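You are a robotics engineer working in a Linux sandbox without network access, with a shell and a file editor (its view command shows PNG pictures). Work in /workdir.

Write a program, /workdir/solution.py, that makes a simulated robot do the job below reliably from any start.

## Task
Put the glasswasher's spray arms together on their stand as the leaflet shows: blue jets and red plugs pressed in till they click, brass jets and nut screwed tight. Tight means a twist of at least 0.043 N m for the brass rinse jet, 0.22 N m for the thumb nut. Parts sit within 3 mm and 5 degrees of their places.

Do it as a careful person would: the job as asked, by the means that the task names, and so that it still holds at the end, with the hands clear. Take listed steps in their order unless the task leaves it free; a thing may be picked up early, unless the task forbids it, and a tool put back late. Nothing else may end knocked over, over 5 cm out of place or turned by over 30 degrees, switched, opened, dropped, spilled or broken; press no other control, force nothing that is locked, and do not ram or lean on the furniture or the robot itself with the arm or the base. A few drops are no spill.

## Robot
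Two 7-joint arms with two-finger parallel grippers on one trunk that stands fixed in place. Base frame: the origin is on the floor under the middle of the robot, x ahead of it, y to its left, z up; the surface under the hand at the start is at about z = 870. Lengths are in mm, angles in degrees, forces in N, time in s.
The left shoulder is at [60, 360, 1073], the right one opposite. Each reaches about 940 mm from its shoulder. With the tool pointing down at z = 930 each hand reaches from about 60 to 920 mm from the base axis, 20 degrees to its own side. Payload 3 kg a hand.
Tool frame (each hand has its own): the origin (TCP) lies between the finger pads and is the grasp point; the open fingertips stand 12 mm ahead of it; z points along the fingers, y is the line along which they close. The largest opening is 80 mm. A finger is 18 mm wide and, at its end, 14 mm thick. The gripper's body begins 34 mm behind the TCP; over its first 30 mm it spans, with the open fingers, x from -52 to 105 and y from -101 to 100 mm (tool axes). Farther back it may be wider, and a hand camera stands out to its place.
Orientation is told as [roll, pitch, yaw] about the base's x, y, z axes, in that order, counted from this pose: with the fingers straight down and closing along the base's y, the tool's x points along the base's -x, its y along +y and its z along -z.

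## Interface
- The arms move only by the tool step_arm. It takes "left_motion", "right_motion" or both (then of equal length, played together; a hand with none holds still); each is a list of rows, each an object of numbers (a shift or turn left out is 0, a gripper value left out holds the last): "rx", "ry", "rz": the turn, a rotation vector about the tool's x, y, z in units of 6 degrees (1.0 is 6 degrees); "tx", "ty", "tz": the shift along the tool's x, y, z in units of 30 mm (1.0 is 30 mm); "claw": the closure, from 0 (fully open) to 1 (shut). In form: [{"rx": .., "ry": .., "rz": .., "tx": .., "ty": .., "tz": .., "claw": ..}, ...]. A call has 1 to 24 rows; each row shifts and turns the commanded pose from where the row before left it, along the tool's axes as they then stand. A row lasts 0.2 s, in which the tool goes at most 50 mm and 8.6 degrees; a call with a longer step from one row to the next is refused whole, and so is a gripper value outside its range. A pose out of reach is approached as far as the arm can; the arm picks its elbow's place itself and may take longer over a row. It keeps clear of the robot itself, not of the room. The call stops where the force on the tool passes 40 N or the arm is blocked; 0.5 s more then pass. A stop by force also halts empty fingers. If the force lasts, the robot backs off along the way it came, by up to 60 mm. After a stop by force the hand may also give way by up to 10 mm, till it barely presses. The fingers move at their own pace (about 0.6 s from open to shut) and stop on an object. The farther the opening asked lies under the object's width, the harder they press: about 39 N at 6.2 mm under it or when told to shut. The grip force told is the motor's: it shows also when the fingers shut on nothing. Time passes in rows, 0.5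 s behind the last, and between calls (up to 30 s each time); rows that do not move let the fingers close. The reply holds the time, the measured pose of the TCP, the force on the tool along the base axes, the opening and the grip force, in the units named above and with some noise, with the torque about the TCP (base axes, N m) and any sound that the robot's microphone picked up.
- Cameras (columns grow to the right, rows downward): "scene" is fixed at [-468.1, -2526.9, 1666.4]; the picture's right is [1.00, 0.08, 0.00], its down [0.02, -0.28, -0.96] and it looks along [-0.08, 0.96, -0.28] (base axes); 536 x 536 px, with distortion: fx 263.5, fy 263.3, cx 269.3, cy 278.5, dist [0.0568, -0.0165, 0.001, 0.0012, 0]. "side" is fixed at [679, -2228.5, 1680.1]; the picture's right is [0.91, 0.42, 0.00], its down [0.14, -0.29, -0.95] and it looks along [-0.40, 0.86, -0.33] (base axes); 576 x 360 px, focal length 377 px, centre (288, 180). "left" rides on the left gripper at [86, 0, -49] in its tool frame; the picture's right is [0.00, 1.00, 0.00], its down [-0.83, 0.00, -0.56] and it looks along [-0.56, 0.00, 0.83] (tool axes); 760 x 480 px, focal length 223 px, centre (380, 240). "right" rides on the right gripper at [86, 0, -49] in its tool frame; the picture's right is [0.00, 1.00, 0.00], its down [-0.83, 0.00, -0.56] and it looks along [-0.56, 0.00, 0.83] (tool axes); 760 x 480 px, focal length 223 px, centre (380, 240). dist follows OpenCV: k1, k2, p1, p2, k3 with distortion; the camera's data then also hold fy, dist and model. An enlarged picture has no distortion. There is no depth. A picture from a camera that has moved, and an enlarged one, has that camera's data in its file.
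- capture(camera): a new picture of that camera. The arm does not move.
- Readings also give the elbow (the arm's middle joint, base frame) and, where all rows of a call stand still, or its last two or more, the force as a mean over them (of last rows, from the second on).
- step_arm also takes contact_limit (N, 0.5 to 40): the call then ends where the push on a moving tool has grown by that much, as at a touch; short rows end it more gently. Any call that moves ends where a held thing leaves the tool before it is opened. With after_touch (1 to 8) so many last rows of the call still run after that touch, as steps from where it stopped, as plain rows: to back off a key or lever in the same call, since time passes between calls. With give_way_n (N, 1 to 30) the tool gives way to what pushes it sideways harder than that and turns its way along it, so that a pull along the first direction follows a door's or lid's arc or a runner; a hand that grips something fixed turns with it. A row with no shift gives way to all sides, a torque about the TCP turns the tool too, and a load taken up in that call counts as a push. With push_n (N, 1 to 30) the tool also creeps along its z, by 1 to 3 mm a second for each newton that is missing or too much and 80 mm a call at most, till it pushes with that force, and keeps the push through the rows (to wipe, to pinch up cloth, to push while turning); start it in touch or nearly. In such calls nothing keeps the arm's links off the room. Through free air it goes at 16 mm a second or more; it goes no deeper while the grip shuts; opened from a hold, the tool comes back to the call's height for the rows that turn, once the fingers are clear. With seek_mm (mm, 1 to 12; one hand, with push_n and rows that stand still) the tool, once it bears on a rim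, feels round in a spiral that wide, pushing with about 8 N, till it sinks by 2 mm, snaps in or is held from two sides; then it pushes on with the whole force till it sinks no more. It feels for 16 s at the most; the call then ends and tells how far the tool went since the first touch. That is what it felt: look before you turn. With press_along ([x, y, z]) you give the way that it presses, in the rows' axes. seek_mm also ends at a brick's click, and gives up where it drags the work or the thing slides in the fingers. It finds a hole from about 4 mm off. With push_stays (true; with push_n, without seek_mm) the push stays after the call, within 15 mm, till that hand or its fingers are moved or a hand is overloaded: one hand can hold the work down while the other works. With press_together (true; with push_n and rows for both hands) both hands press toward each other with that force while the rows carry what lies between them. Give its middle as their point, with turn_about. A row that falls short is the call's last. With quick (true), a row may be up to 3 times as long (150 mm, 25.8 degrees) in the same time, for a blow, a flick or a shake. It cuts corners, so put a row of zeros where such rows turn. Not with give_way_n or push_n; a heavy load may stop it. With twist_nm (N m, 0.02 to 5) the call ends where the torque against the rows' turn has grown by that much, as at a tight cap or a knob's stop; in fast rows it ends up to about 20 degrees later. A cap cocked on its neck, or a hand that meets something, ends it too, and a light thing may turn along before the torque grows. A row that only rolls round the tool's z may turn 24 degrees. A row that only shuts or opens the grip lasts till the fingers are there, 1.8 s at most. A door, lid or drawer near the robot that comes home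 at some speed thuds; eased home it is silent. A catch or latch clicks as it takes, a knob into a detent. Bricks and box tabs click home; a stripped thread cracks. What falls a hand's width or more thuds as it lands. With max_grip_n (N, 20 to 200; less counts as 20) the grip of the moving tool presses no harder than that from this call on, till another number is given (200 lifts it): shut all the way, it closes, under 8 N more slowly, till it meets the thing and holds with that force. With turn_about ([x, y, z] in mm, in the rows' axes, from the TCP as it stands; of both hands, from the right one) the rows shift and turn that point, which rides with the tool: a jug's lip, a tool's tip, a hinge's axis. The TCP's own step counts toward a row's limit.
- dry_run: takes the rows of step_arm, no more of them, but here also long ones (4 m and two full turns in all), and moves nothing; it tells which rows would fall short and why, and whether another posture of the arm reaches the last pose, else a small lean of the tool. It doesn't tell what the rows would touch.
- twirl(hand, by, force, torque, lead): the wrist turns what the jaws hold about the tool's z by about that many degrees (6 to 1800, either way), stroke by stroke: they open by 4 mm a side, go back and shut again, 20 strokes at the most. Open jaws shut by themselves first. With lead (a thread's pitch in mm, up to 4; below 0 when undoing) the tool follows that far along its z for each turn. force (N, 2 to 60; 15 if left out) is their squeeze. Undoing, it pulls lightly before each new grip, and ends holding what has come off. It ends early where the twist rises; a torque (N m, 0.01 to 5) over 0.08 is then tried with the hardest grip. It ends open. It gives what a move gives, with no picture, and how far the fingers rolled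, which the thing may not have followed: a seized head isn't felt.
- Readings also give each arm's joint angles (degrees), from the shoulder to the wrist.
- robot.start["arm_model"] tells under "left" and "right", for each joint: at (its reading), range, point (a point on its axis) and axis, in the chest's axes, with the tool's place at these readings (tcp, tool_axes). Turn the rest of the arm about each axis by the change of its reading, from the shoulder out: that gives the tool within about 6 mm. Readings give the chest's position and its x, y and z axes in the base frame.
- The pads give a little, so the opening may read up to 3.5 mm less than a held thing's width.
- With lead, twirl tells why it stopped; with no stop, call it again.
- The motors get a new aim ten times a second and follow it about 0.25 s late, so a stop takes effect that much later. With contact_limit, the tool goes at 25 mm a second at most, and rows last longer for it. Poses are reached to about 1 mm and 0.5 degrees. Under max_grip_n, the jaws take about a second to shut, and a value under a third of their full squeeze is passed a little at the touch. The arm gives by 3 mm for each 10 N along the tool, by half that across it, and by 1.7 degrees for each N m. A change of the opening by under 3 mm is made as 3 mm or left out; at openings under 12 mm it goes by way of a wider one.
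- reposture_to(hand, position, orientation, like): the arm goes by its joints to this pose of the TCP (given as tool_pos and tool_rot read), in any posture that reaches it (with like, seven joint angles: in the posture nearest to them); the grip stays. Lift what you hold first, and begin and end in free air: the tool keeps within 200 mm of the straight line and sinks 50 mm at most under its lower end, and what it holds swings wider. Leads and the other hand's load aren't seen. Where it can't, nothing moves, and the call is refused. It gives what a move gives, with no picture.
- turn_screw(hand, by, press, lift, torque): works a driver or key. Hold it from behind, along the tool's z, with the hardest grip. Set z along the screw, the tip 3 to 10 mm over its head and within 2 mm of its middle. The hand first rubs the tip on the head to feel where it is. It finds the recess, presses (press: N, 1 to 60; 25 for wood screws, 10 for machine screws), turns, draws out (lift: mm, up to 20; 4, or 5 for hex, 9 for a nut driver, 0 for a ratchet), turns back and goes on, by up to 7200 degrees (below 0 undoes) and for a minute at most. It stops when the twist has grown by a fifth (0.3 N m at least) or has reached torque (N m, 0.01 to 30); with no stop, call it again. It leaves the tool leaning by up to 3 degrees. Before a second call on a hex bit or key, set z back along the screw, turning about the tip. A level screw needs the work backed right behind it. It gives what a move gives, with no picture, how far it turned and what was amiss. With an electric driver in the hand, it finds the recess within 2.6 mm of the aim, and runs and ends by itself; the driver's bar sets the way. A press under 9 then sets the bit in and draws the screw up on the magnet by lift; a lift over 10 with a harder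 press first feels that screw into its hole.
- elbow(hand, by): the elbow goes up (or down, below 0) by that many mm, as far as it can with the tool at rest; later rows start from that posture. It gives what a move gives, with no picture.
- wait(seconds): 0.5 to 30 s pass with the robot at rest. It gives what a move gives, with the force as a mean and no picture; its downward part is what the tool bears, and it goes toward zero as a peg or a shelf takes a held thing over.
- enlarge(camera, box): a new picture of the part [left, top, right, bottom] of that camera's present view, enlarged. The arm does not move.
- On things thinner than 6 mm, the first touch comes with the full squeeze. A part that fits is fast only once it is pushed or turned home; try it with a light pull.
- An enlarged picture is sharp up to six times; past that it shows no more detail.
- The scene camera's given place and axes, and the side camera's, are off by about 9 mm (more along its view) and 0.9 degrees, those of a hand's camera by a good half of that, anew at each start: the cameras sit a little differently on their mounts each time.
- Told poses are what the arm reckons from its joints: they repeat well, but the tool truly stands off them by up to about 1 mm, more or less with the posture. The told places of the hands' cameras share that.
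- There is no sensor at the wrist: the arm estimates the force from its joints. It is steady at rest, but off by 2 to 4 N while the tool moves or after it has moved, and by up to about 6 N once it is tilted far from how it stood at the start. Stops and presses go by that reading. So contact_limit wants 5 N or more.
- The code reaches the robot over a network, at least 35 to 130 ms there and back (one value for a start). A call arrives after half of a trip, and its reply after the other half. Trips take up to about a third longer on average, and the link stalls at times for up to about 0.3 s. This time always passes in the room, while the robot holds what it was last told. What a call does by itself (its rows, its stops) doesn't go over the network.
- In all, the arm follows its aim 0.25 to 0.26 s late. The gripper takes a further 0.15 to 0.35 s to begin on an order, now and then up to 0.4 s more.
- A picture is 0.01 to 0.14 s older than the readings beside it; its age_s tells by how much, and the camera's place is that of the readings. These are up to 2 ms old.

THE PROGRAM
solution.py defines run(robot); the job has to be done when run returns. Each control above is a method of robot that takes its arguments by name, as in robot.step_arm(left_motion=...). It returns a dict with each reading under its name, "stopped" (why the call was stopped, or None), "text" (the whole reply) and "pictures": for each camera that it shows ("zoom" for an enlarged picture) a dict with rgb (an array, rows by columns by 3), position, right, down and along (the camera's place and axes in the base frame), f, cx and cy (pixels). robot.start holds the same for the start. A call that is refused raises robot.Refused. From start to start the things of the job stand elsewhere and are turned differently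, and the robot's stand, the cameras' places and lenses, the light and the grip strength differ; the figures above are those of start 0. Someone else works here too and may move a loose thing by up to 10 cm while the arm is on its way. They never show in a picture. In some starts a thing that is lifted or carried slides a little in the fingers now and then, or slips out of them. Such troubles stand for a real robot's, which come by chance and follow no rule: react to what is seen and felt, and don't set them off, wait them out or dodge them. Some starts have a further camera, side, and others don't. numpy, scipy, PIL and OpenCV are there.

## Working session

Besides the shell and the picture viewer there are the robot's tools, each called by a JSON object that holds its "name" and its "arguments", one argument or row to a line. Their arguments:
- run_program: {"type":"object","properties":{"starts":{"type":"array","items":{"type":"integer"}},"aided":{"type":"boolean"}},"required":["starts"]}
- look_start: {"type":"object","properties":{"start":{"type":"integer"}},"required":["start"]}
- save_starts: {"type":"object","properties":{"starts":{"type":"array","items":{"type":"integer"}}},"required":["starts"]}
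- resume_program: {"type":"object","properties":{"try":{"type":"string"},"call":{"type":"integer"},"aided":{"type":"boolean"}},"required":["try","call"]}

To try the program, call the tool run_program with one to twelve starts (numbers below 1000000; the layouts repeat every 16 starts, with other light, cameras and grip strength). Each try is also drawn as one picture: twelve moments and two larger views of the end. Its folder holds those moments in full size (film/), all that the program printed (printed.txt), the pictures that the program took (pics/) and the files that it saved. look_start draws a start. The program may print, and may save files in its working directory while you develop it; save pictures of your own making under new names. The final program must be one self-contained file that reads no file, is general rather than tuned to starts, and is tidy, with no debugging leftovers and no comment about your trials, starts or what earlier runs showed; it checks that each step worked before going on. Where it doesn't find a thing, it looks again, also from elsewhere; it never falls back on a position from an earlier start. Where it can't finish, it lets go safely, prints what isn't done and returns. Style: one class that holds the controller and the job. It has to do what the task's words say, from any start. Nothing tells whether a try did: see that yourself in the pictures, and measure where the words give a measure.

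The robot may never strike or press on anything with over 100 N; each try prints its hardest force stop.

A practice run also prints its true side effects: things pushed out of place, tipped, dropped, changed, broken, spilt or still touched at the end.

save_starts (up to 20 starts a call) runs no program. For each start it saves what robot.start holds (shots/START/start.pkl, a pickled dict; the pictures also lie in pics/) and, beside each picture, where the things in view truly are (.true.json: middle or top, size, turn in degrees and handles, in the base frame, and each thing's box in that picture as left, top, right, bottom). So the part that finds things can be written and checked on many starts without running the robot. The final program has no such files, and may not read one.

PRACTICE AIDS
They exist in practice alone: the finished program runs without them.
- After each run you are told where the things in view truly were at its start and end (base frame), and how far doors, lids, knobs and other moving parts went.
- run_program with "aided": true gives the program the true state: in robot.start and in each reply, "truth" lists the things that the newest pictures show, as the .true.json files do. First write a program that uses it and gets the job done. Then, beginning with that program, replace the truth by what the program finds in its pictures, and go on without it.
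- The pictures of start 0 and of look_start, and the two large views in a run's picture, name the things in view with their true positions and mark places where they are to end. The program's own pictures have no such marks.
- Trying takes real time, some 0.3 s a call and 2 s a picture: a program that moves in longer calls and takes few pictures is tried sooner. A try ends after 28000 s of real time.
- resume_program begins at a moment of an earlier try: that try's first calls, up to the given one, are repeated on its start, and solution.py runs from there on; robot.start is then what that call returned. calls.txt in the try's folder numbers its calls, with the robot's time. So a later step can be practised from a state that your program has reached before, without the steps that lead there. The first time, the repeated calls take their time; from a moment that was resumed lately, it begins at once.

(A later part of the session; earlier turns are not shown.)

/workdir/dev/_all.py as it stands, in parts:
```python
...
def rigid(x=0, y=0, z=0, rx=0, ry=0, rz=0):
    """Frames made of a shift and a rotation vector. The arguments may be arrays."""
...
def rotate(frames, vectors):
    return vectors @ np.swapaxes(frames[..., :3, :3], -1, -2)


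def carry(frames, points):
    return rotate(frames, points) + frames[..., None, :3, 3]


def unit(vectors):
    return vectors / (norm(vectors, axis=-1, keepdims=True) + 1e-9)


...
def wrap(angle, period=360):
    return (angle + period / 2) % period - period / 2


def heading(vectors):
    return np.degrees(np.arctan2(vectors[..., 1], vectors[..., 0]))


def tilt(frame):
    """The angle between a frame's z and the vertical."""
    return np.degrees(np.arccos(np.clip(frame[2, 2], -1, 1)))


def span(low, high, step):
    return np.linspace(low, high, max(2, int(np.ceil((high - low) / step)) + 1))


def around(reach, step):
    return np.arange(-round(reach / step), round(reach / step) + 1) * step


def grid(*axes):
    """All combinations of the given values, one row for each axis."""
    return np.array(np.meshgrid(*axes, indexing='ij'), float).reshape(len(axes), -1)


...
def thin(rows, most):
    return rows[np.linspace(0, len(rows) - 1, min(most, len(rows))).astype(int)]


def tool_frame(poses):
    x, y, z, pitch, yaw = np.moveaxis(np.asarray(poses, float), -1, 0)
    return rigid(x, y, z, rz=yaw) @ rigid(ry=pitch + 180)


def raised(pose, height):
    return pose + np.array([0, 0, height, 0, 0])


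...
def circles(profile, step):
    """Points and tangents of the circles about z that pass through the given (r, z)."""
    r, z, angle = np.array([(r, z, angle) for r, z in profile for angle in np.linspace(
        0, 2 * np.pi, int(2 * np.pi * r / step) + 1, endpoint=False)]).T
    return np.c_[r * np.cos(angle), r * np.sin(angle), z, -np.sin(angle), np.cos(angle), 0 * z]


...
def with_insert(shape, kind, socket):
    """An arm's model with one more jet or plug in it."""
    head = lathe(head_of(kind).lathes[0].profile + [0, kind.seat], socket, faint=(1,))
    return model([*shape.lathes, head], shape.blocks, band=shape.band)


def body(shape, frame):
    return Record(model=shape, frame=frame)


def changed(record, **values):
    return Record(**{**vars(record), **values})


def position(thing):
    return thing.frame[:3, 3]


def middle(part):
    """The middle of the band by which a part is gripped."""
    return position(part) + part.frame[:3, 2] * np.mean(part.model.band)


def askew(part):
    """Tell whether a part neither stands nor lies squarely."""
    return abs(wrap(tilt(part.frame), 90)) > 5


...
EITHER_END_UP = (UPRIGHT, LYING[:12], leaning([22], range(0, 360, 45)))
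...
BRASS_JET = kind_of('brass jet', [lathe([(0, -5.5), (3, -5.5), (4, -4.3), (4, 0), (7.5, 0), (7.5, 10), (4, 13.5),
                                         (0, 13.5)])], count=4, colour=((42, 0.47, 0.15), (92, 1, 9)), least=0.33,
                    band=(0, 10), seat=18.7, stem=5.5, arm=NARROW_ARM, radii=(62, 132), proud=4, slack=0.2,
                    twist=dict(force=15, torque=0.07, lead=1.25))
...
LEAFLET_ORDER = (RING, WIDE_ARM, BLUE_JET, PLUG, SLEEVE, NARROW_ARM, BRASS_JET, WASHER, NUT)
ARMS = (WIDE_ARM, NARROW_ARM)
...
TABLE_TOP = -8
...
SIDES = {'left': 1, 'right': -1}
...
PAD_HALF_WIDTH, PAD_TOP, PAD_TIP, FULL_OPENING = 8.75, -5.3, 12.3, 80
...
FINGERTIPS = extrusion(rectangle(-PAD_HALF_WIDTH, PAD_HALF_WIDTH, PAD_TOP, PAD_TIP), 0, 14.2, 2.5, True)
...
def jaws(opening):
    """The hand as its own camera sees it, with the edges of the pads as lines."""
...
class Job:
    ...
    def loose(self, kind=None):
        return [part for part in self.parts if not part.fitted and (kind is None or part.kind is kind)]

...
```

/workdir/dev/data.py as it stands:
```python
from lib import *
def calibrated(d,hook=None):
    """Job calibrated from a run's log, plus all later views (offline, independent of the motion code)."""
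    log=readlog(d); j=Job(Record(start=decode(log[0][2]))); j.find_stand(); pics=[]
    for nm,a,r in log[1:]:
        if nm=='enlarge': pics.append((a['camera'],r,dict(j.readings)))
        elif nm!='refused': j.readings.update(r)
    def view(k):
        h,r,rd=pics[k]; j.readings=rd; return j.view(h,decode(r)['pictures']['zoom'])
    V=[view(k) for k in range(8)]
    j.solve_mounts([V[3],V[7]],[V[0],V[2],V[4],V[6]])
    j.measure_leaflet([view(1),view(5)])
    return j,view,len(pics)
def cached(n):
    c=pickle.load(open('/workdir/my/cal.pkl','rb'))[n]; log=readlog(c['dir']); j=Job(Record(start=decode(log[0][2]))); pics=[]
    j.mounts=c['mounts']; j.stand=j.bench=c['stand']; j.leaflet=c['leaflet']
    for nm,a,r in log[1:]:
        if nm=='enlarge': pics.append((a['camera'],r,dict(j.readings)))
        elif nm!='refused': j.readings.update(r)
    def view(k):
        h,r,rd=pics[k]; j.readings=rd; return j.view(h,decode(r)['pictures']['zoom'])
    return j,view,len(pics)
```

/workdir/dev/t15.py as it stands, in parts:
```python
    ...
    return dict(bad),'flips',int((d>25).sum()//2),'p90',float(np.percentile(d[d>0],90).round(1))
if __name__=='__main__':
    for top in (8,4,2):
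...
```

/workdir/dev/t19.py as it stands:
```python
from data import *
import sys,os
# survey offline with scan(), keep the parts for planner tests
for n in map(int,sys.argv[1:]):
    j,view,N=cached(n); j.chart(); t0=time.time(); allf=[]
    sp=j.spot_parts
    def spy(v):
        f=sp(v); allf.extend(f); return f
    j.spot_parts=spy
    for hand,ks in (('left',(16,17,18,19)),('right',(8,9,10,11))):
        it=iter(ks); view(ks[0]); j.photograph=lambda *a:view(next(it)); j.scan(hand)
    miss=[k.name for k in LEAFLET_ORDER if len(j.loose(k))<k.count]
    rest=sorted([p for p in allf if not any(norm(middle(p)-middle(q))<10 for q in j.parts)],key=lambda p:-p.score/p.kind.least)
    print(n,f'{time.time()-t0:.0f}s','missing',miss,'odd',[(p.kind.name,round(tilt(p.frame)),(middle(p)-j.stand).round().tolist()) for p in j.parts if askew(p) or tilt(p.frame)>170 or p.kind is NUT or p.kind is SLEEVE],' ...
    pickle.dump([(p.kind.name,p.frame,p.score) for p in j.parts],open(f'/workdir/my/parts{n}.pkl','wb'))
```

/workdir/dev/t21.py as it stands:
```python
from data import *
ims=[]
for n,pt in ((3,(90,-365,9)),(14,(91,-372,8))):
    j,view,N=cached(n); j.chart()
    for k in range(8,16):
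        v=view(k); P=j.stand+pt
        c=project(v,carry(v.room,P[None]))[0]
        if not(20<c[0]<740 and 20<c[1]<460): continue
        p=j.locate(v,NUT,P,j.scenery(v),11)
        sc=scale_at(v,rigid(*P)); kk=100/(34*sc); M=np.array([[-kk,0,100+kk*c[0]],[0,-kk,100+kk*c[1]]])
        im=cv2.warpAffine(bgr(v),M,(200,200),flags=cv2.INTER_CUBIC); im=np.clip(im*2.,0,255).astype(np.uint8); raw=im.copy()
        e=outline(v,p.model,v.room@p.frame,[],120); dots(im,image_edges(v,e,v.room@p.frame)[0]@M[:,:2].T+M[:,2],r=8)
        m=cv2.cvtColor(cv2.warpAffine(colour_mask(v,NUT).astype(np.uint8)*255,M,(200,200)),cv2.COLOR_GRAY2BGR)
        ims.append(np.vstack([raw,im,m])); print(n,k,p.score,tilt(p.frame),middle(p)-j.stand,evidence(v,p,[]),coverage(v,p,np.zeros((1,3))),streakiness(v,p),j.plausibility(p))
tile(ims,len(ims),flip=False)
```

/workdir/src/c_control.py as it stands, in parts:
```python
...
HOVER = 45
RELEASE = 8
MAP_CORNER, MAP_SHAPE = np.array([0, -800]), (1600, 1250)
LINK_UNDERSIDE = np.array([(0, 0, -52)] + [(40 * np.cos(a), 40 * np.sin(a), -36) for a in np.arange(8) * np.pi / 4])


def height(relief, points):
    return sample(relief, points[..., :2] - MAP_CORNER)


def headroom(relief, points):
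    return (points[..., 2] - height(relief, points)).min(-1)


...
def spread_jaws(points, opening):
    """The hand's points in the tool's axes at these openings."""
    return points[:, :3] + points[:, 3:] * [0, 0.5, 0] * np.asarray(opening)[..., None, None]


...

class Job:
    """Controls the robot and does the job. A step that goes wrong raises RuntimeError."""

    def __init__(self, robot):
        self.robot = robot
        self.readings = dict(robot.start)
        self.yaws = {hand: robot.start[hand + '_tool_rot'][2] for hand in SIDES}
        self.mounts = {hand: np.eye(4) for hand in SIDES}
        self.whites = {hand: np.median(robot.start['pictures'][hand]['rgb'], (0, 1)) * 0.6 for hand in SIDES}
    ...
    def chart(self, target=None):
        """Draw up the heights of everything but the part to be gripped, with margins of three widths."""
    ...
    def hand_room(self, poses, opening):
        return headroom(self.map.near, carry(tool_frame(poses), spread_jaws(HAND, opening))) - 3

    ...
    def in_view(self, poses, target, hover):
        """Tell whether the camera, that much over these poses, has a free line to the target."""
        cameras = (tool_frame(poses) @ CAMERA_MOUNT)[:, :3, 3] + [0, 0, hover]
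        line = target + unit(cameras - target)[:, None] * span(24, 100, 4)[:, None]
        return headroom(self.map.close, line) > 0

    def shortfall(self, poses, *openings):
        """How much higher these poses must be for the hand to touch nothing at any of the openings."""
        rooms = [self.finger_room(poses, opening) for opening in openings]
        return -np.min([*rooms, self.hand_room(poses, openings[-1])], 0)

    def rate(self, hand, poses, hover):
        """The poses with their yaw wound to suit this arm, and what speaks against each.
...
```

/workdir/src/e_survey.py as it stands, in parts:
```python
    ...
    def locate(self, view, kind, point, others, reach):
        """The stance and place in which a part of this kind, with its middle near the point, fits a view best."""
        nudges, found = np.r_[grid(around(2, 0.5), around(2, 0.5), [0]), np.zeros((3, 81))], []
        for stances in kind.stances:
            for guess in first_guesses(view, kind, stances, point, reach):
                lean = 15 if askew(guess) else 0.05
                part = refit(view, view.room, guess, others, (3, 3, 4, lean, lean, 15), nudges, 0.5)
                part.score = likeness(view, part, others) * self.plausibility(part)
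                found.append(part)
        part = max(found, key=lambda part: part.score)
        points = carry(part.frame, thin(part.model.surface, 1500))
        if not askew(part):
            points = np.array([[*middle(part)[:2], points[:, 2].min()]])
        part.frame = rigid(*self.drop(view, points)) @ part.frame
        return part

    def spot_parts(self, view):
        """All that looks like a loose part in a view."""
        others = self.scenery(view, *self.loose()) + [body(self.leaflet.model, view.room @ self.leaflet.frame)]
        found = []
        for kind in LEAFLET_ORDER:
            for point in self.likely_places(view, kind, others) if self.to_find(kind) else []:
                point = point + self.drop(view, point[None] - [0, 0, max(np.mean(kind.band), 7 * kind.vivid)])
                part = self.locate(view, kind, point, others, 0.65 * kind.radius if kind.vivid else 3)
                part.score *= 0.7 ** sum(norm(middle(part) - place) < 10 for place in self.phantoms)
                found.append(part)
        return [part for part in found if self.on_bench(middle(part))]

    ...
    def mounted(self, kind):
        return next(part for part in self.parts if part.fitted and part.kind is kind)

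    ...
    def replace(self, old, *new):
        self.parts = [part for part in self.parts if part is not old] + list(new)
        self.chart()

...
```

View /workdir/my/v.png

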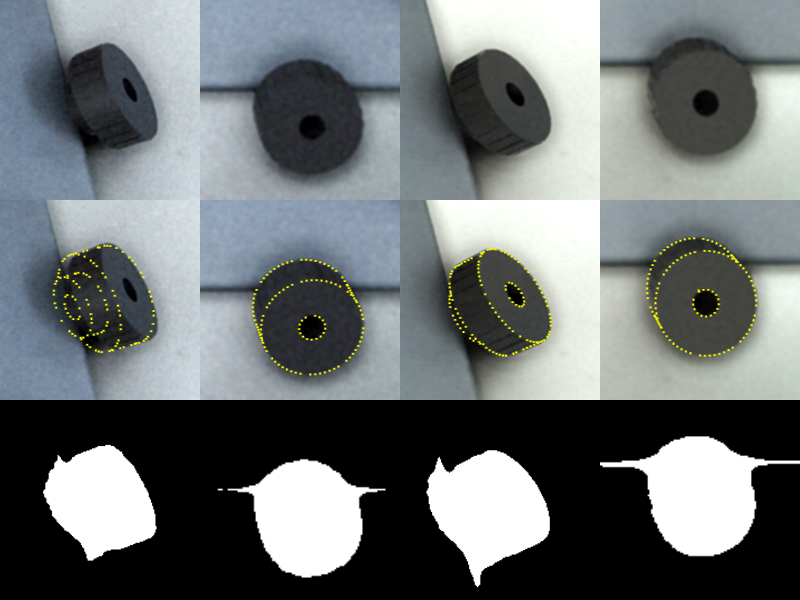

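```bash
cd /workdir && python - <<'EOF'
p='src/e_survey.py'; s=open(p).read()
s=s.replace('''        nudges, found = np.r_[grid(around(2, 0.5), around(2, 0.5), [0]), np.zeros((3, 81))], []
''','''        found = []
''')
s=s.replace('''                lean = 15 if askew(guess) else 0.05
''','''                lean = 15 if askew(guess) else 0.05
                nudges = grid(around(2.5, 0.5), around(2.5, 0.5), [0], around(lean, 7), around(lean, 7), [0])
''')
open(p,'w').write(s)
EOF
cat > src/f_plan.py <<'EOF'

    # ------------------------------------------------------------ planning grips and where to let go

    def grips(self, part, hands):
        """The ways to take hold of a part, the best first."""
        kind, axis, solid = part.kind, part.frame[:3, 2], part.kind.lathes[0]
        ahead = heading(axis if abs(axis[2]) < 0.995 else part.frame[:3, 0])
        yaw, pitch, along, gap = grid(ahead + np.arange(0, 360, 10), span(-25, 55, 5),
                                      around(10.5, 1.5) if abs(axis[2]) < 0.8 else around(4, 4), (5, 2.2))
        turns = rigid(rz=yaw)
        skew = np.degrees(np.arcsin(np.minimum(abs(turns[:, :3, 1] @ axis), 1)))
        width, skew = np.where(skew > 45, solid.top - solid.bottom, 2 * solid.radius), abs(wrap(skew, 90))
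        poses = np.c_[centre_of(part) + along[:, None] * turns[:, :3, 0], pitch, yaw]
        cost = 0.25 * skew + 1.5 * (gap < 5) + 0.1 * abs(along)
        poses, width, opening, cost = (values[skew < 11] for values in (poses, width, width + 2 * gap + skew / 4, cost))
        self.chart(part)
        poses[:, 2] += np.maximum(self.shortfall(poses, width, opening), -10)
        cost += 5 * ~self.in_view(poses, middle(part), HOVER)
        found, lifts = [], np.array([0, 1, 2.5, 5, 8, 12])
        hold = np.array([purchase(part, raised(poses, lift)) for lift in lifts])
        margin = headroom(self.map.near, carry(tool_frame(poses), spread_jaws(FINGERTIPS, opening)))
        worth = np.where(hold > 0.35, 12 * (1 - hold), np.inf) + 0.5 * np.clip(2.5 - margin - lifts[:, None], 0, 4)
        poses[:, 2] += lifts[worth.argmin(0)]
        cost += worth.min(0)
        for hand in hands:
            wound, drawback = self.rate(hand, poses, HOVER)
            found += [Record(part=part, hand=hand, pose=wound[i], width=width[i], opening=opening[i],
                             cost=cost[i] + drawback[i]) for i in np.flatnonzero(cost + drawback < np.inf)]
        return sorted(found, key=lambda grip: grip.cost)

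    def seats(self, kind):
        """The places where the next part of this kind may go, each with its socket along the arm."""
        if not kind.arm:
            return [(self.stand + [0, 0, kind.seat], None)]
        arm = self.mounted(kind.arm)
        free = [side * radius for radius in kind.radii for side in (1, -1) if side * radius not in arm.filled]
        return [(carry(arm.frame, np.array([[socket, 0, kind.seat]]))[0], socket)
                for socket in free if abs(socket) == abs(free[0])]

    def lowered(self, held, points, pitch, yaws):
        """The poses that put a held part's origin on the points, raised where the hand needs it, and by how much."""
        poses = np.c_[np.broadcast_to(points, (len(yaws), 3)), np.full(len(yaws), pitch), yaws]
        poses[:, :3] -= rotate(tool_frame(poses), position(held)[None])[:, 0]
        lack = self.shortfall(poses, held.width, held.width + RELEASE)
        poses[:, 2] += np.maximum(lack, 0)
        return poses, lack

    def placing(self, held):
        """The best way to set a held part upright on its seat, or None."""
        kind, pitch, found = held.kind, upright_pitch(held), []
        if abs(pitch) > 60 or abs(held.frame[1, 2]) > 0.7:
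            return None
        astray = wrap(WORK_HEADING - heading((tool_frame([0, 0, 0, pitch, 0]) @ held.frame)[:3, 0]), 180)
        yaws = astray + np.arange(0, 360, 10)
        for point, socket in self.seats(kind):
            poses, lack = self.lowered(held, point + [0, 0, kind.proud - 1], pitch, yaws)
            poses, cost = self.rate(held.hand, poses, HOVER)
            cost += np.where(lack < kind.slack + 1, 3 * np.maximum(lack, 0) / (kind.slack + 1), np.inf)
            cost += 0.3 * np.clip(10 - self.hand_room(poses, held.width), 0, 10) * (not kind.slack > 20)
            cost += 0.4 * abs(wrap(yaws - astray, 180)) * (kind in ARMS)
            found.append(Record(pose=poses[cost.argmin()], socket=socket, cost=cost.min()))
        return cheapest(found)

    def staging(self, held):
        """The best way to put a held part down on the free table, ready for a better grip, or None."""
        kind, upright = held.kind, upright_pitch(held)
        if abs(held.frame[1, 2]) > 0.7:
            pitch, lying = 0, True
        else:
            lying = abs(upright) > 45
            ideal = wrap(upright + 90, 180) if lying else upright
            pitch = np.clip(ideal, -20, 55)
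            if abs(pitch - ideal) > (20 if lying else 3):
                return None
        x, y, yaws = grid((-165, -215, -265), around(200, 50), np.arange(0, 360, 15))
        stance = tool_frame([0, 0, 0, pitch, 0]) @ held.frame
        depth = position(body(kind, stance))[2] - carry(stance, kind.surface)[:, 2].min()
        points = self.bench + np.c_[x, y, np.full(len(x), TABLE_TOP + depth)]
        ring = points[:, None] + np.vstack([circles([(1, 0), (25, 0), (50, 0)], 20)[:, :3],
                                            rotate(stance, thin(kind.surface, 30)) * [1, 1, 0]]) @ rigid(rz=yaws)[:, :3, :3].swapaxes(1, 2)
        poses, lack = self.lowered(held, points, pitch, yaws)
        poses, cost = self.rate(held.hand, poses, HOVER)
        cost += np.where((lack < 3) & (height(self.map.wide, ring).max(1) < self.bench[2] + TABLE_TOP + 1), 0, np.inf)
        regrips = np.c_[points + [0, 0, 9], np.full(len(x), 45 * lying), yaws + heading(stance[:3, 2 if lying else 0])]
        taker = 'left' if np.mean([point[1] for point, _ in self.seats(kind)[:1]] if not kind.arm or kind.arm in self.done else self.stand[1]) > 0 else 'right'
        cost += self.rate(taker, regrips, HOVER)[1] - 0.01 * x + 10 * (self.hand_room(regrips, 30) < 0)
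        return cheapest([Record(pose=poses[cost.argmin()], cost=cost.min() + 0.2 * abs(wrap(pitch - upright, 90)))])

    def choose_grip(self, parts, hands=tuple(SIDES), near=None):
        """The best grip on one of the parts: one that leads straight to the seat, or else by way of the table."""
        grips = sorted((grip for part in parts for grip in self.grips(part, hands)), key=lambda grip: grip.cost)
        if near is not None:
            grips = [grip for grip in grips if norm((grip.pose - near)[3:]) < 25]
        self.chart()
        for onward, detour, tries in ((self.placing, 0, 150), (self.staging, DETOUR, 12)):
            plans, known = [], {}
            for grip in grips:
                if len(known) > tries or plans and grip.cost > cheapest(plans).cost:
                    break
                held = gripped(grip)
                if onward == self.placing and abs(upright_pitch(held)) > 60:
                    continue
                key = (grip.hand, *np.rint(np.r_[position(held) / 1.5, 10 * held.frame[:3, 2 * (held.kind not in ARMS)]]))
                if key not in known:
                    known[key] = onward(held)
                if known[key]:
                    plans.append(changed(grip, cost=grip.cost + known[key].cost + detour, onward=known[key]))
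            if plans:
                return cheapest(plans)
        return None
EOF
python - <<'EOF'
p='/workdir/src/c_control.py'; s=open(p).read()
s=s.replace("RELEASE = 8\n","RELEASE = 8\nDETOUR = 100\nWORK_HEADING = 90\n")
s=s.replace('''class Job:''','''def cheapest(plans):
    return min((plan for plan in plans if plan and plan.cost < np.inf), key=lambda plan: plan.cost, default=None)


def centre_of(part):
    solid = part.kind.lathes[0]
    return position(part) + part.frame[:3, 2] * (solid.top + solid.bottom) / 2


def purchase(part, poses):
    """How well the pads would cover a part's band from these poses: 0 to 1."""
    low, high = part.kind.band
    band = position(part) + span(low, high, (high - low) / 10)[:, None] * part.frame[:3, 2]
    x, _, z = np.moveaxis(carry(inv(tool_frame(poses)), band), -1, 0)
    inside = np.min([PAD_HALF_WIDTH - abs(x), z - PAD_TOP, PAD_TIP - z], 0)
    return np.minimum(np.clip(inside / min(2.5, (high - low) / 4), 0, 1).mean(-1) * max((high - low) / 13, 1), 1)


def upright_pitch(held):
    """The pitch of the hand at which the part that it holds stands upright."""
    return np.degrees(np.arctan2(held.frame[0, 2], -held.frame[2, 2]))


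def gripped(grip):
    """The part as a grip will hold it, centred and squared by the jaws."""
    part = changed(grip.part, frame=inv(tool_frame(grip.pose)) @ grip.part.frame)
    axis, centre = part.frame[:3, 2], centre_of(part)
    turn = np.degrees(np.cross(axis, unit(axis * ([0, 1, 0] if abs(axis[1]) > 0.7 else [1, 0, 1]))))
    flip = 180 * (part.kind.stances is EITHER_END_UP and axis[2] > 0)
    frame = rigid(*centre * [1, 0, 1], ry=flip) @ rigid(0, 0, 0, *turn) @ rigid(*-centre) @ part.frame
    return changed(part, model=part.kind, frame=frame, hand=grip.hand, width=grip.width, misses=0)


class Job:''')
open(p,'w').write(s)
EOF
cd dev; export OMP_NUM_THREADS=1; python t21.py; (python t19.py 0 1 2 3 4 5 6 7 > ../my/o1.txt 2>&1 &) ; python t19.py 8 9 10 11 12 13 14 15 > ../my/o2.txt 2>&1; sleep 20; cut -c1-330 ../my/o1.txt ../my/o2.txt
```

```text
3 10 0.23861046893165277 89.99932142624219 [  90.66 -366.25    9.16] 0.46912864463202675 [0.67] 1.0497358055712256 1
3 12 0.41336441904771043 42.4914128086562 [  91.68 -369.79    8.11] 0.9593260275218478 [0.81] 1.1992674560902734 0.85
14 10 0.31757789393031904 30.771514292733052 [  90.67 -371.87    7.71] 1.1044189966364821 [0.69] 1.0373926581733235 0.85
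14 12 0.37865362576471173 30.48155880595955 [  91.37 -370.4     7.74] 0.9878456860483866 [0.84] 1.0826245180283334 0.85
0 42s missing [] odd [('thumb nut', 1, [74.0, -330.0, 12.0]), ('green sleeve', 0, [5.0, -191.0, 11.0]), ('blue jet', 114, [-98.0, 196.0, 1.0])] min (1.2, 'blue jet') rest [('thumb nut', 0.82), ('thumb nut', 0.66)]
1 38s missing [] odd [('thumb nut', 1, [4.0, -315.0, 12.0]), ('green sleeve', 1, [5.0, -190.0, 11.0])] min (1.2, 'blue jet') rest [('washer', 0.72), ('thumb nut', 0.65)]
2 44s missing [] odd [('thumb nut', 0, [134.0, -406.0, 4.0]), ('green sleeve', 0, [-11.0, -182.0, 11.0])] min (1.47, 'wide arm') rest [('washer', 0.85), ('thumb nut', 0.61)]
3 36s missing [] odd [('green sleeve', 0, [22.0, -178.0, 11.0]), ('thumb nut', 24, [88.0, -363.0, 13.0])] min (1.0, 'thumb nut') rest [('brass jet', 2.15), ('brass jet', 1.76)]
4 38s missing [] odd [('green sleeve', 1, [4.0, -190.0, 11.0]), ('thumb nut', 0, [-83.0, -313.0, 12.0])] min (1.2, 'blue jet') rest [('narrow arm', 1.02), ('washer', 0.6)]
5 40s missing [] odd [('thumb nut', 0, [4.0, -316.0, 12.0]), ('green sleeve', 1, [4.0, -191.0, 11.0])] min (1.54, 'wide arm') rest [('white ring', 1.2), ('thumb nut', 0.67)]
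6 36s missing [] odd [('thumb nut', 1, [5.0, -315.0, 12.0]), ('green sleeve', 1, [12.0, -196.0, 11.0])] min (1.38, 'narrow arm') rest [('washer', 0.54), ('washer', 0.5)]
7 45s missing [] odd [('thumb nut', 1, [71.0, -347.0, 12.0]), ('green sleeve', 0, [78.0, -111.0, 11.0]), ('brass jet', 180, [35.0, -188.0, 9.0])] min (1.26, 'brass jet') rest [('green sleeve', 0.7), ('narrow arm', 0.59)]
8 45s missing [] odd [('green sleeve', 0, [156.0, -6.0, 11.0]), ('thumb nut', 0, [87.0, -373.0, 4.0])] min (1.2, 'blue jet') rest [('thumb nut', 0.82), ('thumb nut', 0.78)]
9 48s missing [] odd [('thumb nut', 0, [78.0, -331.0, 12.0]), ('green sleeve', 22, [192.0, -239.0, 7.0])] min (1.37, 'blue jet') rest [('thumb nut', 0.82), ('washer', 0.75)]
10 49s missing ['brass jet'] odd [('green sleeve', 0, [5.0, -190.0, 11.0]), ('thumb nut', 0, [-85.0, -339.0, 12.0])] min (1.44, 'blue jet') rest [('white ring', 1.2), ('thumb nut', 0.85)]
11 43s missing [] odd [('thumb nut', 1, [81.0, -333.0, 12.0]), ('green sleeve', 1, [-21.0, -180.0, 11.0])] min (1.2, 'blue jet') rest [('washer', 0.7), ('thumb nut', 0.69)]
12 34s missing [] odd [('thumb nut', 1, [109.0, -388.0, 4.0]), ('green sleeve', 0, [195.0, -199.0, 3.0])] min (1.35, 'wide arm') rest [('brass jet', 2.27), ('brass jet', 1.97)]
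13 35s missing [] odd [('thumb nut', 0, [66.0, -329.0, 12.0]), ('green sleeve', 1, [4.0, -189.0, 11.0])] min (1.25, 'blue jet') rest [('washer', 0.77), ('washer', 0.61)]
14 54s missing [] odd [('green sleeve', 0, [94.0, -205.0, 11.0]), ('thumb nut', 31, [91.0, -372.0, 8.0])] min (1.36, 'thumb nut') rest [('washer', 0.75), ('thumb nut', 0.74)]
15 36s missing [] odd [('green sleeve', 0, [39.0, -207.0, 11.0]), ('thumb nut', 3, [4.0, -315.0, 13.0])] min (1.2, 'blue jet') rest [('washer', 0.66), ('washer', 0.56)]
```

```bash
cd /workdir/dev && cat > sim.py <<'EOF'
from data import *
import sys
V='v' in sys.argv
if V: sys.argv.remove('v')
K={k.name:k for k in LEAFLET_ORDER}
def load(n):
    j,view,N=cached(n)
    j.parts=[Record(kind=K[a],model=K[a],frame=f,score=s,fitted=False) for a,f,s in pickle.load(open(f'/workdir/my/parts{n}.pkl','rb'))]
    if len(j.loose(BRASS_JET))<4: j.parts.append(Record(kind=BRASS_JET,model=BRASS_JET,frame=rigid(*j.stand+[-135,-202,-.5],rz=40)@rigid(ry=90),score=1,fitted=False))
    j.chart(); return j
def rel(j,p): return np.r_[p[:3]-j.stand,p[3:]].round().astype(int).tolist()
if __name__=='__main__':
  for n in map(int,sys.argv[1:]):
    j=load(n); t0=time.time(); out=[]
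    for kind in LEAFLET_ORDER:
        tries=0
        while j.done.count(kind)<kind.count:
            t1=time.time(); g=j.choose_grip(j.loose(kind)); tries+=1
            if g is None or tries>3*kind.count:
                out.append(f'\n   !!{kind.name} {"none" if g is None else "loop"} '+str([((middle(p)-j.stand).round().tolist(),round(heading(p.frame[:3,2])),round(tilt(p.frame))) for p in j.loose(kind)])+'\n')
                for p in j.loose(kind): j.replace(p)
                if kind in ARMS: j.parts.append(Record(kind=kind,model=kind,frame=rigid(*j.stand+[0,0,kind.seat],rz=90),fitted=True,filled=[]))
                j.done+=[kind]*(kind.count-j.done.count(kind)); j.chart(); break
            held=gripped(g); j.replace(g.part); o=g.onward; fr=tool_frame(o.pose)@held.frame
            st=g.cost>DETOUR
            if V: print(kind.name,g.hand,rel(j,g.pose),round(g.opening),'hold %.2f'%purchase(g.part,g.pose),'->','STAGE' if st else o.socket,rel(j,o.pose),'cost %.1f %.1f'%(g.cost-o.cost-DETOUR*st,o.cost),'%.1fs'%(time.time()-t1))
            out.append(f"{kind.name[:2]}{g.hand[0].upper()}{'*' if st else ''}{g.cost-DETOUR*st:.0f}")
            if st:
                ax=fr[:3,2]; c=centre_of(changed(held,frame=fr))
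                if abs(ax[2])<.7: fr=rigid(c[0],c[1],j.bench[2]-8+kind.radius,rz=heading(ax))@rigid(ry=90)@rigid(z=-(kind.lathes[0].top+kind.lathes[0].bottom)/2)
                j.replace(None,changed(held,frame=fr))
            else:
                j.done.append(kind)
                if kind.arm:
                    arm=j.mounted(kind.arm); arm.model=with_insert(arm.model,kind,o.socket); arm.filled.append(o.socket); j.chart()
                else:
                    j.replace(None,changed(held,frame=rigid(*j.stand+[0,0,kind.seat],rz=heading(fr[:3,0])),fitted=True,filled=[]))
    print(n,j.stand.round()[:2],f'{time.time()-t0:.0f}s',' '.join(out),flush=True)
EOF
export OMP_NUM_THREADS=1; python sim.py v 0
```

```text
white ring right [5, -126, 16, -5, 30] 46 hold 1.00 -> None [0, 0, 97, -5, 40] cost 0.3 3.2 1.2s
wide arm left [141, 231, 17, -15, -62] 56 hold 1.00 -> None [0, 0, 97, -15, -70] cost 1.0 2.9 0.5s
blue jet left [-63, 260, 16, 35, -20] 25 hold 0.47 -> 45.5 [4, 53, 86, -55, -120] cost 9.2 4.3 4.7s
blue jet right [-69, 217, 15, 55, 178] 25 hold 0.69 -> -45.5 [-3, -52, 86, -33, 61] cost 10.6 3.8 4.1s
blue jet left [-70, 164, 15, 0, -39] 30 hold 1.00 -> STAGE [-158, 52, 7, 0, -135] cost 0.7 3.9 3.5s
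blue jet left [-157, 42, 8, 30, -45] 25 hold 0.65 -> 75.5 [-1, 84, 86, -60, -80] cost 6.8 5.0 3.3s
blue jet left [89, 28, 15, 10, -178] 25 hold 1.00 -> STAGE [-165, -46, 7, 10, -90] cost 2.2 4.3 2.9s
blue jet right [-165, -46, 7, 0, 90] 25 hold 1.00 -> STAGE [-162, -147, 7, 0, 45] cost 0.4 3.1 3.1s
blue jet right [-157, -142, 8, 30, 45] 25 hold 0.65 -> -75.5 [4, -83, 86, -60, 120] cost 6.8 5.4 2.4s
blue jet left [53, 137, 17, -15, -125] 24 hold 1.00 -> STAGE [-161, 149, 9, 0, 45] cost 2.9 6.9 2.1s
blue jet left [-157, 142, 8, 30, -45] 25 hold 0.65 -> 105.5 [-1, 114, 86, -60, -80] cost 6.9 5.0 1.8s
blue jet left [-100, 196, 8, 25, -5] 25 hold 0.91 -> STAGE [-165, -46, 7, 49, -90] cost 4.3 5.4 1.3s
blue jet right [-165, -39, 8, 30, 90] 25 hold 0.65 -> -105.5 [4, -113, 86, -60, 120] cost 7.2 5.3 1.5s
red plug left [11, 300, 22, 0, -23] 31 hold 0.78 -> 136 [0, 136, 84, 0, -50] cost 3.6 0.2 0.9s
red plug left [69, 299, 24, -15, -13] 31 hold 0.72 -> -136 [3, -139, 86, -15, -50] cost 5.1 1.6 0.7s
green sleeve right [5, -191, 18, -5, 50] 37 hold 1.00 -> None [0, 0, 97, -5, 40] cost 0.3 1.6 0.6s
narrow arm right [135, -181, 16, -25, 70] 44 hold 0.95 -> None [0, 0, 107, -25, 70] cost 2.7 1.2 0.5s
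brass jet right [-83, -275, 15, 50, -83] 25 hold 0.63 -> -62 [-4, -69, 125, -40, 60] cost 8.6 1.4 3.9s
brass jet right [57, -381, 9, 35, 101] 27 hold 0.40 -> 62 [-3, 53, 126, -55, 70] cost 12.4 5.0 2.4s
washer right [4, -251, 20, -5, 19] 38 hold 1.00 -> None [0, 0, 122, -5, 50] cost 0.2 1.7 0.8s
thumb nut right [74, -330, 16, -5, 63] 44 hold 0.99 -> None [0, 0, 135, -4, 50] cost 0.7 0.4 0.6s
0 [705.  25.] 45s whR4 wiL4 blL14 blR14 blL*5 blL12 blL*6 blR*3 blR12 blL*10 blL12 blL*10 blR13 reL4 reL7 grR2 naR4 brR10 brR17 
   !!brass jet none [([224.0, -219.0, -0.0], -32, 90), ([157.0, -12.0, 8.0], -143, 90)]
 waR2 thR1
```

```bash
cd /workdir && python - <<'EOF'
p='/workdir/src/f_plan.py'; s=open(p).read()
s=s.replace("np.where(hold > 0.35, 12 * (1 - hold), np.inf)","np.where(hold > 0.38, 12 * (1 - hold) ** 2, np.inf)")
s=s.replace("socket=socket, cost=cost.min()))","socket=socket, cost=cost.min() + 0.25 * max(-40 - pitch, 0)))")
open(p,'w').write(s)
EOF
cd dev; export OMP_NUM_THREADS=1; (python sim.py 0 1 2 3 4 5 6 7 > ../my/o1.txt 2>&1 &) ; python sim.py 8 9 10 11 12 13 14 15 > ../my/o2.txt 2>&1; sleep 25; cat ../my/o1.txt ../my/o2.txt
```

```text
Still running in the background as job /tmp/bash_jobs.1000/d93750c07583 (pid 4424).
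```

```bash
sleep 30; cat /workdir/my/o1.txt /workdir/my/o2.txt
```

```text
0 [705.  25.] 46s whR4 wiL4 blR12 blL13 blL*5 blL14 blL*6 blR15 blL*9 blL*3 blL14 blL*11 blR13 reL2 reL4 grR2 naR3 brR7 brR18 
   !!brass jet none [([224.0, -219.0, -0.0], -32, 90), ([157.0, -12.0, 8.0], -143, 90)]
 waR2 thR1
1 [656. -75.] 67s whR3 wiL4 blL*4 blR*3 blR15 blL12 blL*4 blL14 blL*8 blR9 blL*18 blL14 
   !!blue jet none [([12.0, 97.0, 8.0], -76, 89)]
 reL2 reL7 grR2 naR1 brR12 brR*4 brR8 brR*8 brL10 brR*9 brR10 waR1 thR0
2 [656. -25.] 44s whR3 wiL3 blR12 blL15 blR*5 blL15 blL*7 blR14 blR*11 blL14 
   !!blue jet none [([41.0, 225.0, 8.0], 33, 90)]
 reL2 reL5 grR2 naR1 brR0 brL12 brR19 brR*8 brL10 waR2 thR1
3 [705. -75.] 43s whR3 wiL6 blL5 blL*4 blR14 blL11 blR12 blL*3 blL14 
   !!blue jet none [([41.0, 92.0, 8.0], 142, 90)]
 reL2 reL10 grR2 naR5 brR1 brR21 brR*4 brL9 brR*6 brR7 waR1 thR1
4 [705. -25.] 45s whR3 wiL4 blR13 blL15 blL*4 blL14 blL*9 blR14 blL*15 blL14 
   !!blue jet none [([17.0, 94.0, 8.0], 160, 90)]
 reL2 reL6 grR2 naR3 brR8 brR10 brR*11 brL7 brR*20 brR9 waR2 thR0
5 [704.  26.] 39s whR3 wiL4 blL15 blL19 blR24 blL*5 blL12 
   !!blue jet none [([-33.0, 101.0, 8.0], 141, 90), ([47.0, 87.0, 8.0], -137, 90)]
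 reL2 reL5 grR2 naR3 brR9 brL10 brR*8 brL10 brL*13 brR8 waR2 thR1
6 [605. 124.] 87s whL3 wiL3 blL2 blL14 blL14 blL*3 blL*3 blL*3 blL*3 blL*3 blL*3 blL*3 blL*3 blL*3 blL*3 blL*3 blL*3 blL*3 blL*3 blL*3 
   !!blue jet loop [([90.0, 84.0, 8.0], 96, 90), ([-43.0, 105.0, 8.0], 102, 90), ([-161.0, -4.0, -0.0], -45, 90)]
 reL2 reL2 grL2 naR2 brR8 brL10 brR*12 brL6 
   !!brass jet none [([207.0, -196.0, -0.0], 56, 90)]
 waR3 thR1
7 [ 655. -125.] 128s whR3 wiL5 blL*5 blR*3 blR*3 blR*3 blR*3 blR*3 blR*3 blR*3 blR*3 blR*3 blR*3 blR*3 blR*3 blR*3 blR*3 blR*3 blR*3 blR*3 
   !!blue jet loop [([-44.0, 303.0, 8.0], 84, 89), ([-55.0, 252.0, 8.0], -103, 90), ([3.0, 137.0, 8.0], 135, 90), ([-56.0, 106.0, 8.0], 98, 90), ([89.0, 99.0, 8.0], 70, 90), ([-161.0, 4.0, -0.0], 45, 90)]
 reL2 reR5 grR2 naR1 brR0 brR13 brR*5 brL10 
   !!brass jet none [([35.0, -188.0, 9.0], 32, 180)]
 waR2 thR0
8 [ 706. -126.] 133s whR3 wiL9 blL*3 blR*3 blR*3 blR*3 blR*3 blR*3 blR*3 blR*3 blR*3 blR*3 blR*3 blR*3 blR*3 blR*3 blR*3 blR*3 blR*3 blR*3 
   !!blue jet loop [([-54.0, 155.0, 8.0], 35, 90), ([-40.0, 282.0, 8.0], -43, 92), ([-71.0, 258.0, 8.0], -7, 90), ([89.0, 33.0, 8.0], 31, 90), ([90.0, 97.0, 8.0], -92, 90), ([-161.0, 4.0, -0.0], 45, 90)]
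 reL2 reR13 grR2 naR2 brR9 brR*8 brR9 brR*12 brL11 
   !!brass jet none [([230.0, -188.0, -0.0], -129, 89)]
 waR1 thR2
9 [605. -26.] 66s whR3 wiL3 blL15 blL*4 blR*3 blR14 blL*4 blL*3 blL14 blL*6 blR12 blR*10 blL*3 blL14 blL*12 blR*3 blR14 reL2 reL4 grR4 naR1 brR7 brR12 brR*4 brR8 brR*11 brL10 waR2 thR1
10 [705. -74.] 119s whR3 wiL6 blL*4 blR*3 blR*3 blR*3 blR*3 blR*3 blR*3 blR*3 blR*3 blR*3 blR*3 blR*3 blR*3 blR*3 blR*3 blR*3 blR*3 blR*3 
   !!blue jet loop [([-65.0, 190.0, 8.0], -150, 90), ([-39.0, 224.0, 8.0], -10, 90), ([103.0, 123.0, 8.0], -140, 90), ([-54.0, 138.0, 8.0], 2, 90), ([-14.0, 95.0, 8.0], -162, 90), ([-161.0, -46.0, -0.0], 45, 90)]
 reL2 reL8 grR1 naR3 brR0 brR12 brR*6 brL12 brR*8 brR9 waR1 thR0
11 [655. -75.] 55s whR3 wiL4 blL2 blL*4 blR9 blL*5 blL9 blR*9 blR15 blL*10 blL14 
   !!blue jet none [([-19.0, 109.0, 8.0], 174, 90)]
 reL2 reL7 grR2 naR2 brR2 brR*4 brR9 brR*5 brL10 brR*8 brR11 waR2 thR0
12 [605.  24.] 54s whR3 wiL3 blL13 blL*4 blR14 blL*13 blL14 blL*14 blR15 
   !!blue jet none [([-21.0, 138.0, 8.0], 25, 90), ([76.0, 141.0, 8.0], 34, 90)]
 reL2 reL3 grR2 naR1 brR7 brR*6 brL8 brR*8 brL6 brR*12 brR7 waR2 thR3
13 [606.  25.] 57s whR4 wiL3 blL13 blL*4 blR16 blL20 blL*5 blR15 blL*8 blL*4 blL14 
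   !!blue jet none [([28.0, 371.0, -0.0], -54, 90)]
 reL2 reL5 grR2 naR1 brR2 brR11 brR*9 brL8 brR*9 brR6 waR2 thR1
14 [ 605. -125.] 47s whR3 wiL4 blR2 blR4 blL15 blL*4 blR9 blL*14 blR9 
   !!blue jet none [([-16.0, 109.0, 8.0], -178, 88)]
 reL2 reR4 grR1 naR1 brR6 brR9 brR*9 brL9 brR*9 brR6 waR1 thR6
15 [ 706. -125.] 78s whR3 wiL9 blR26 blL*5 blR*3 blR*3 blR19 blL*6 blR14 blL*10 blL16 blL*15 blR14 
   !!blue jet none [([63.0, 97.0, 8.0], -18, 90)]
 reL2 reR14 grR2 naR3 brR*3 brR8 brR*5 brR8 brR*7 brL12 
   !!brass jet none [([202.0, -230.0, -0.0], -134, 90)]
 waR2 thR1
```

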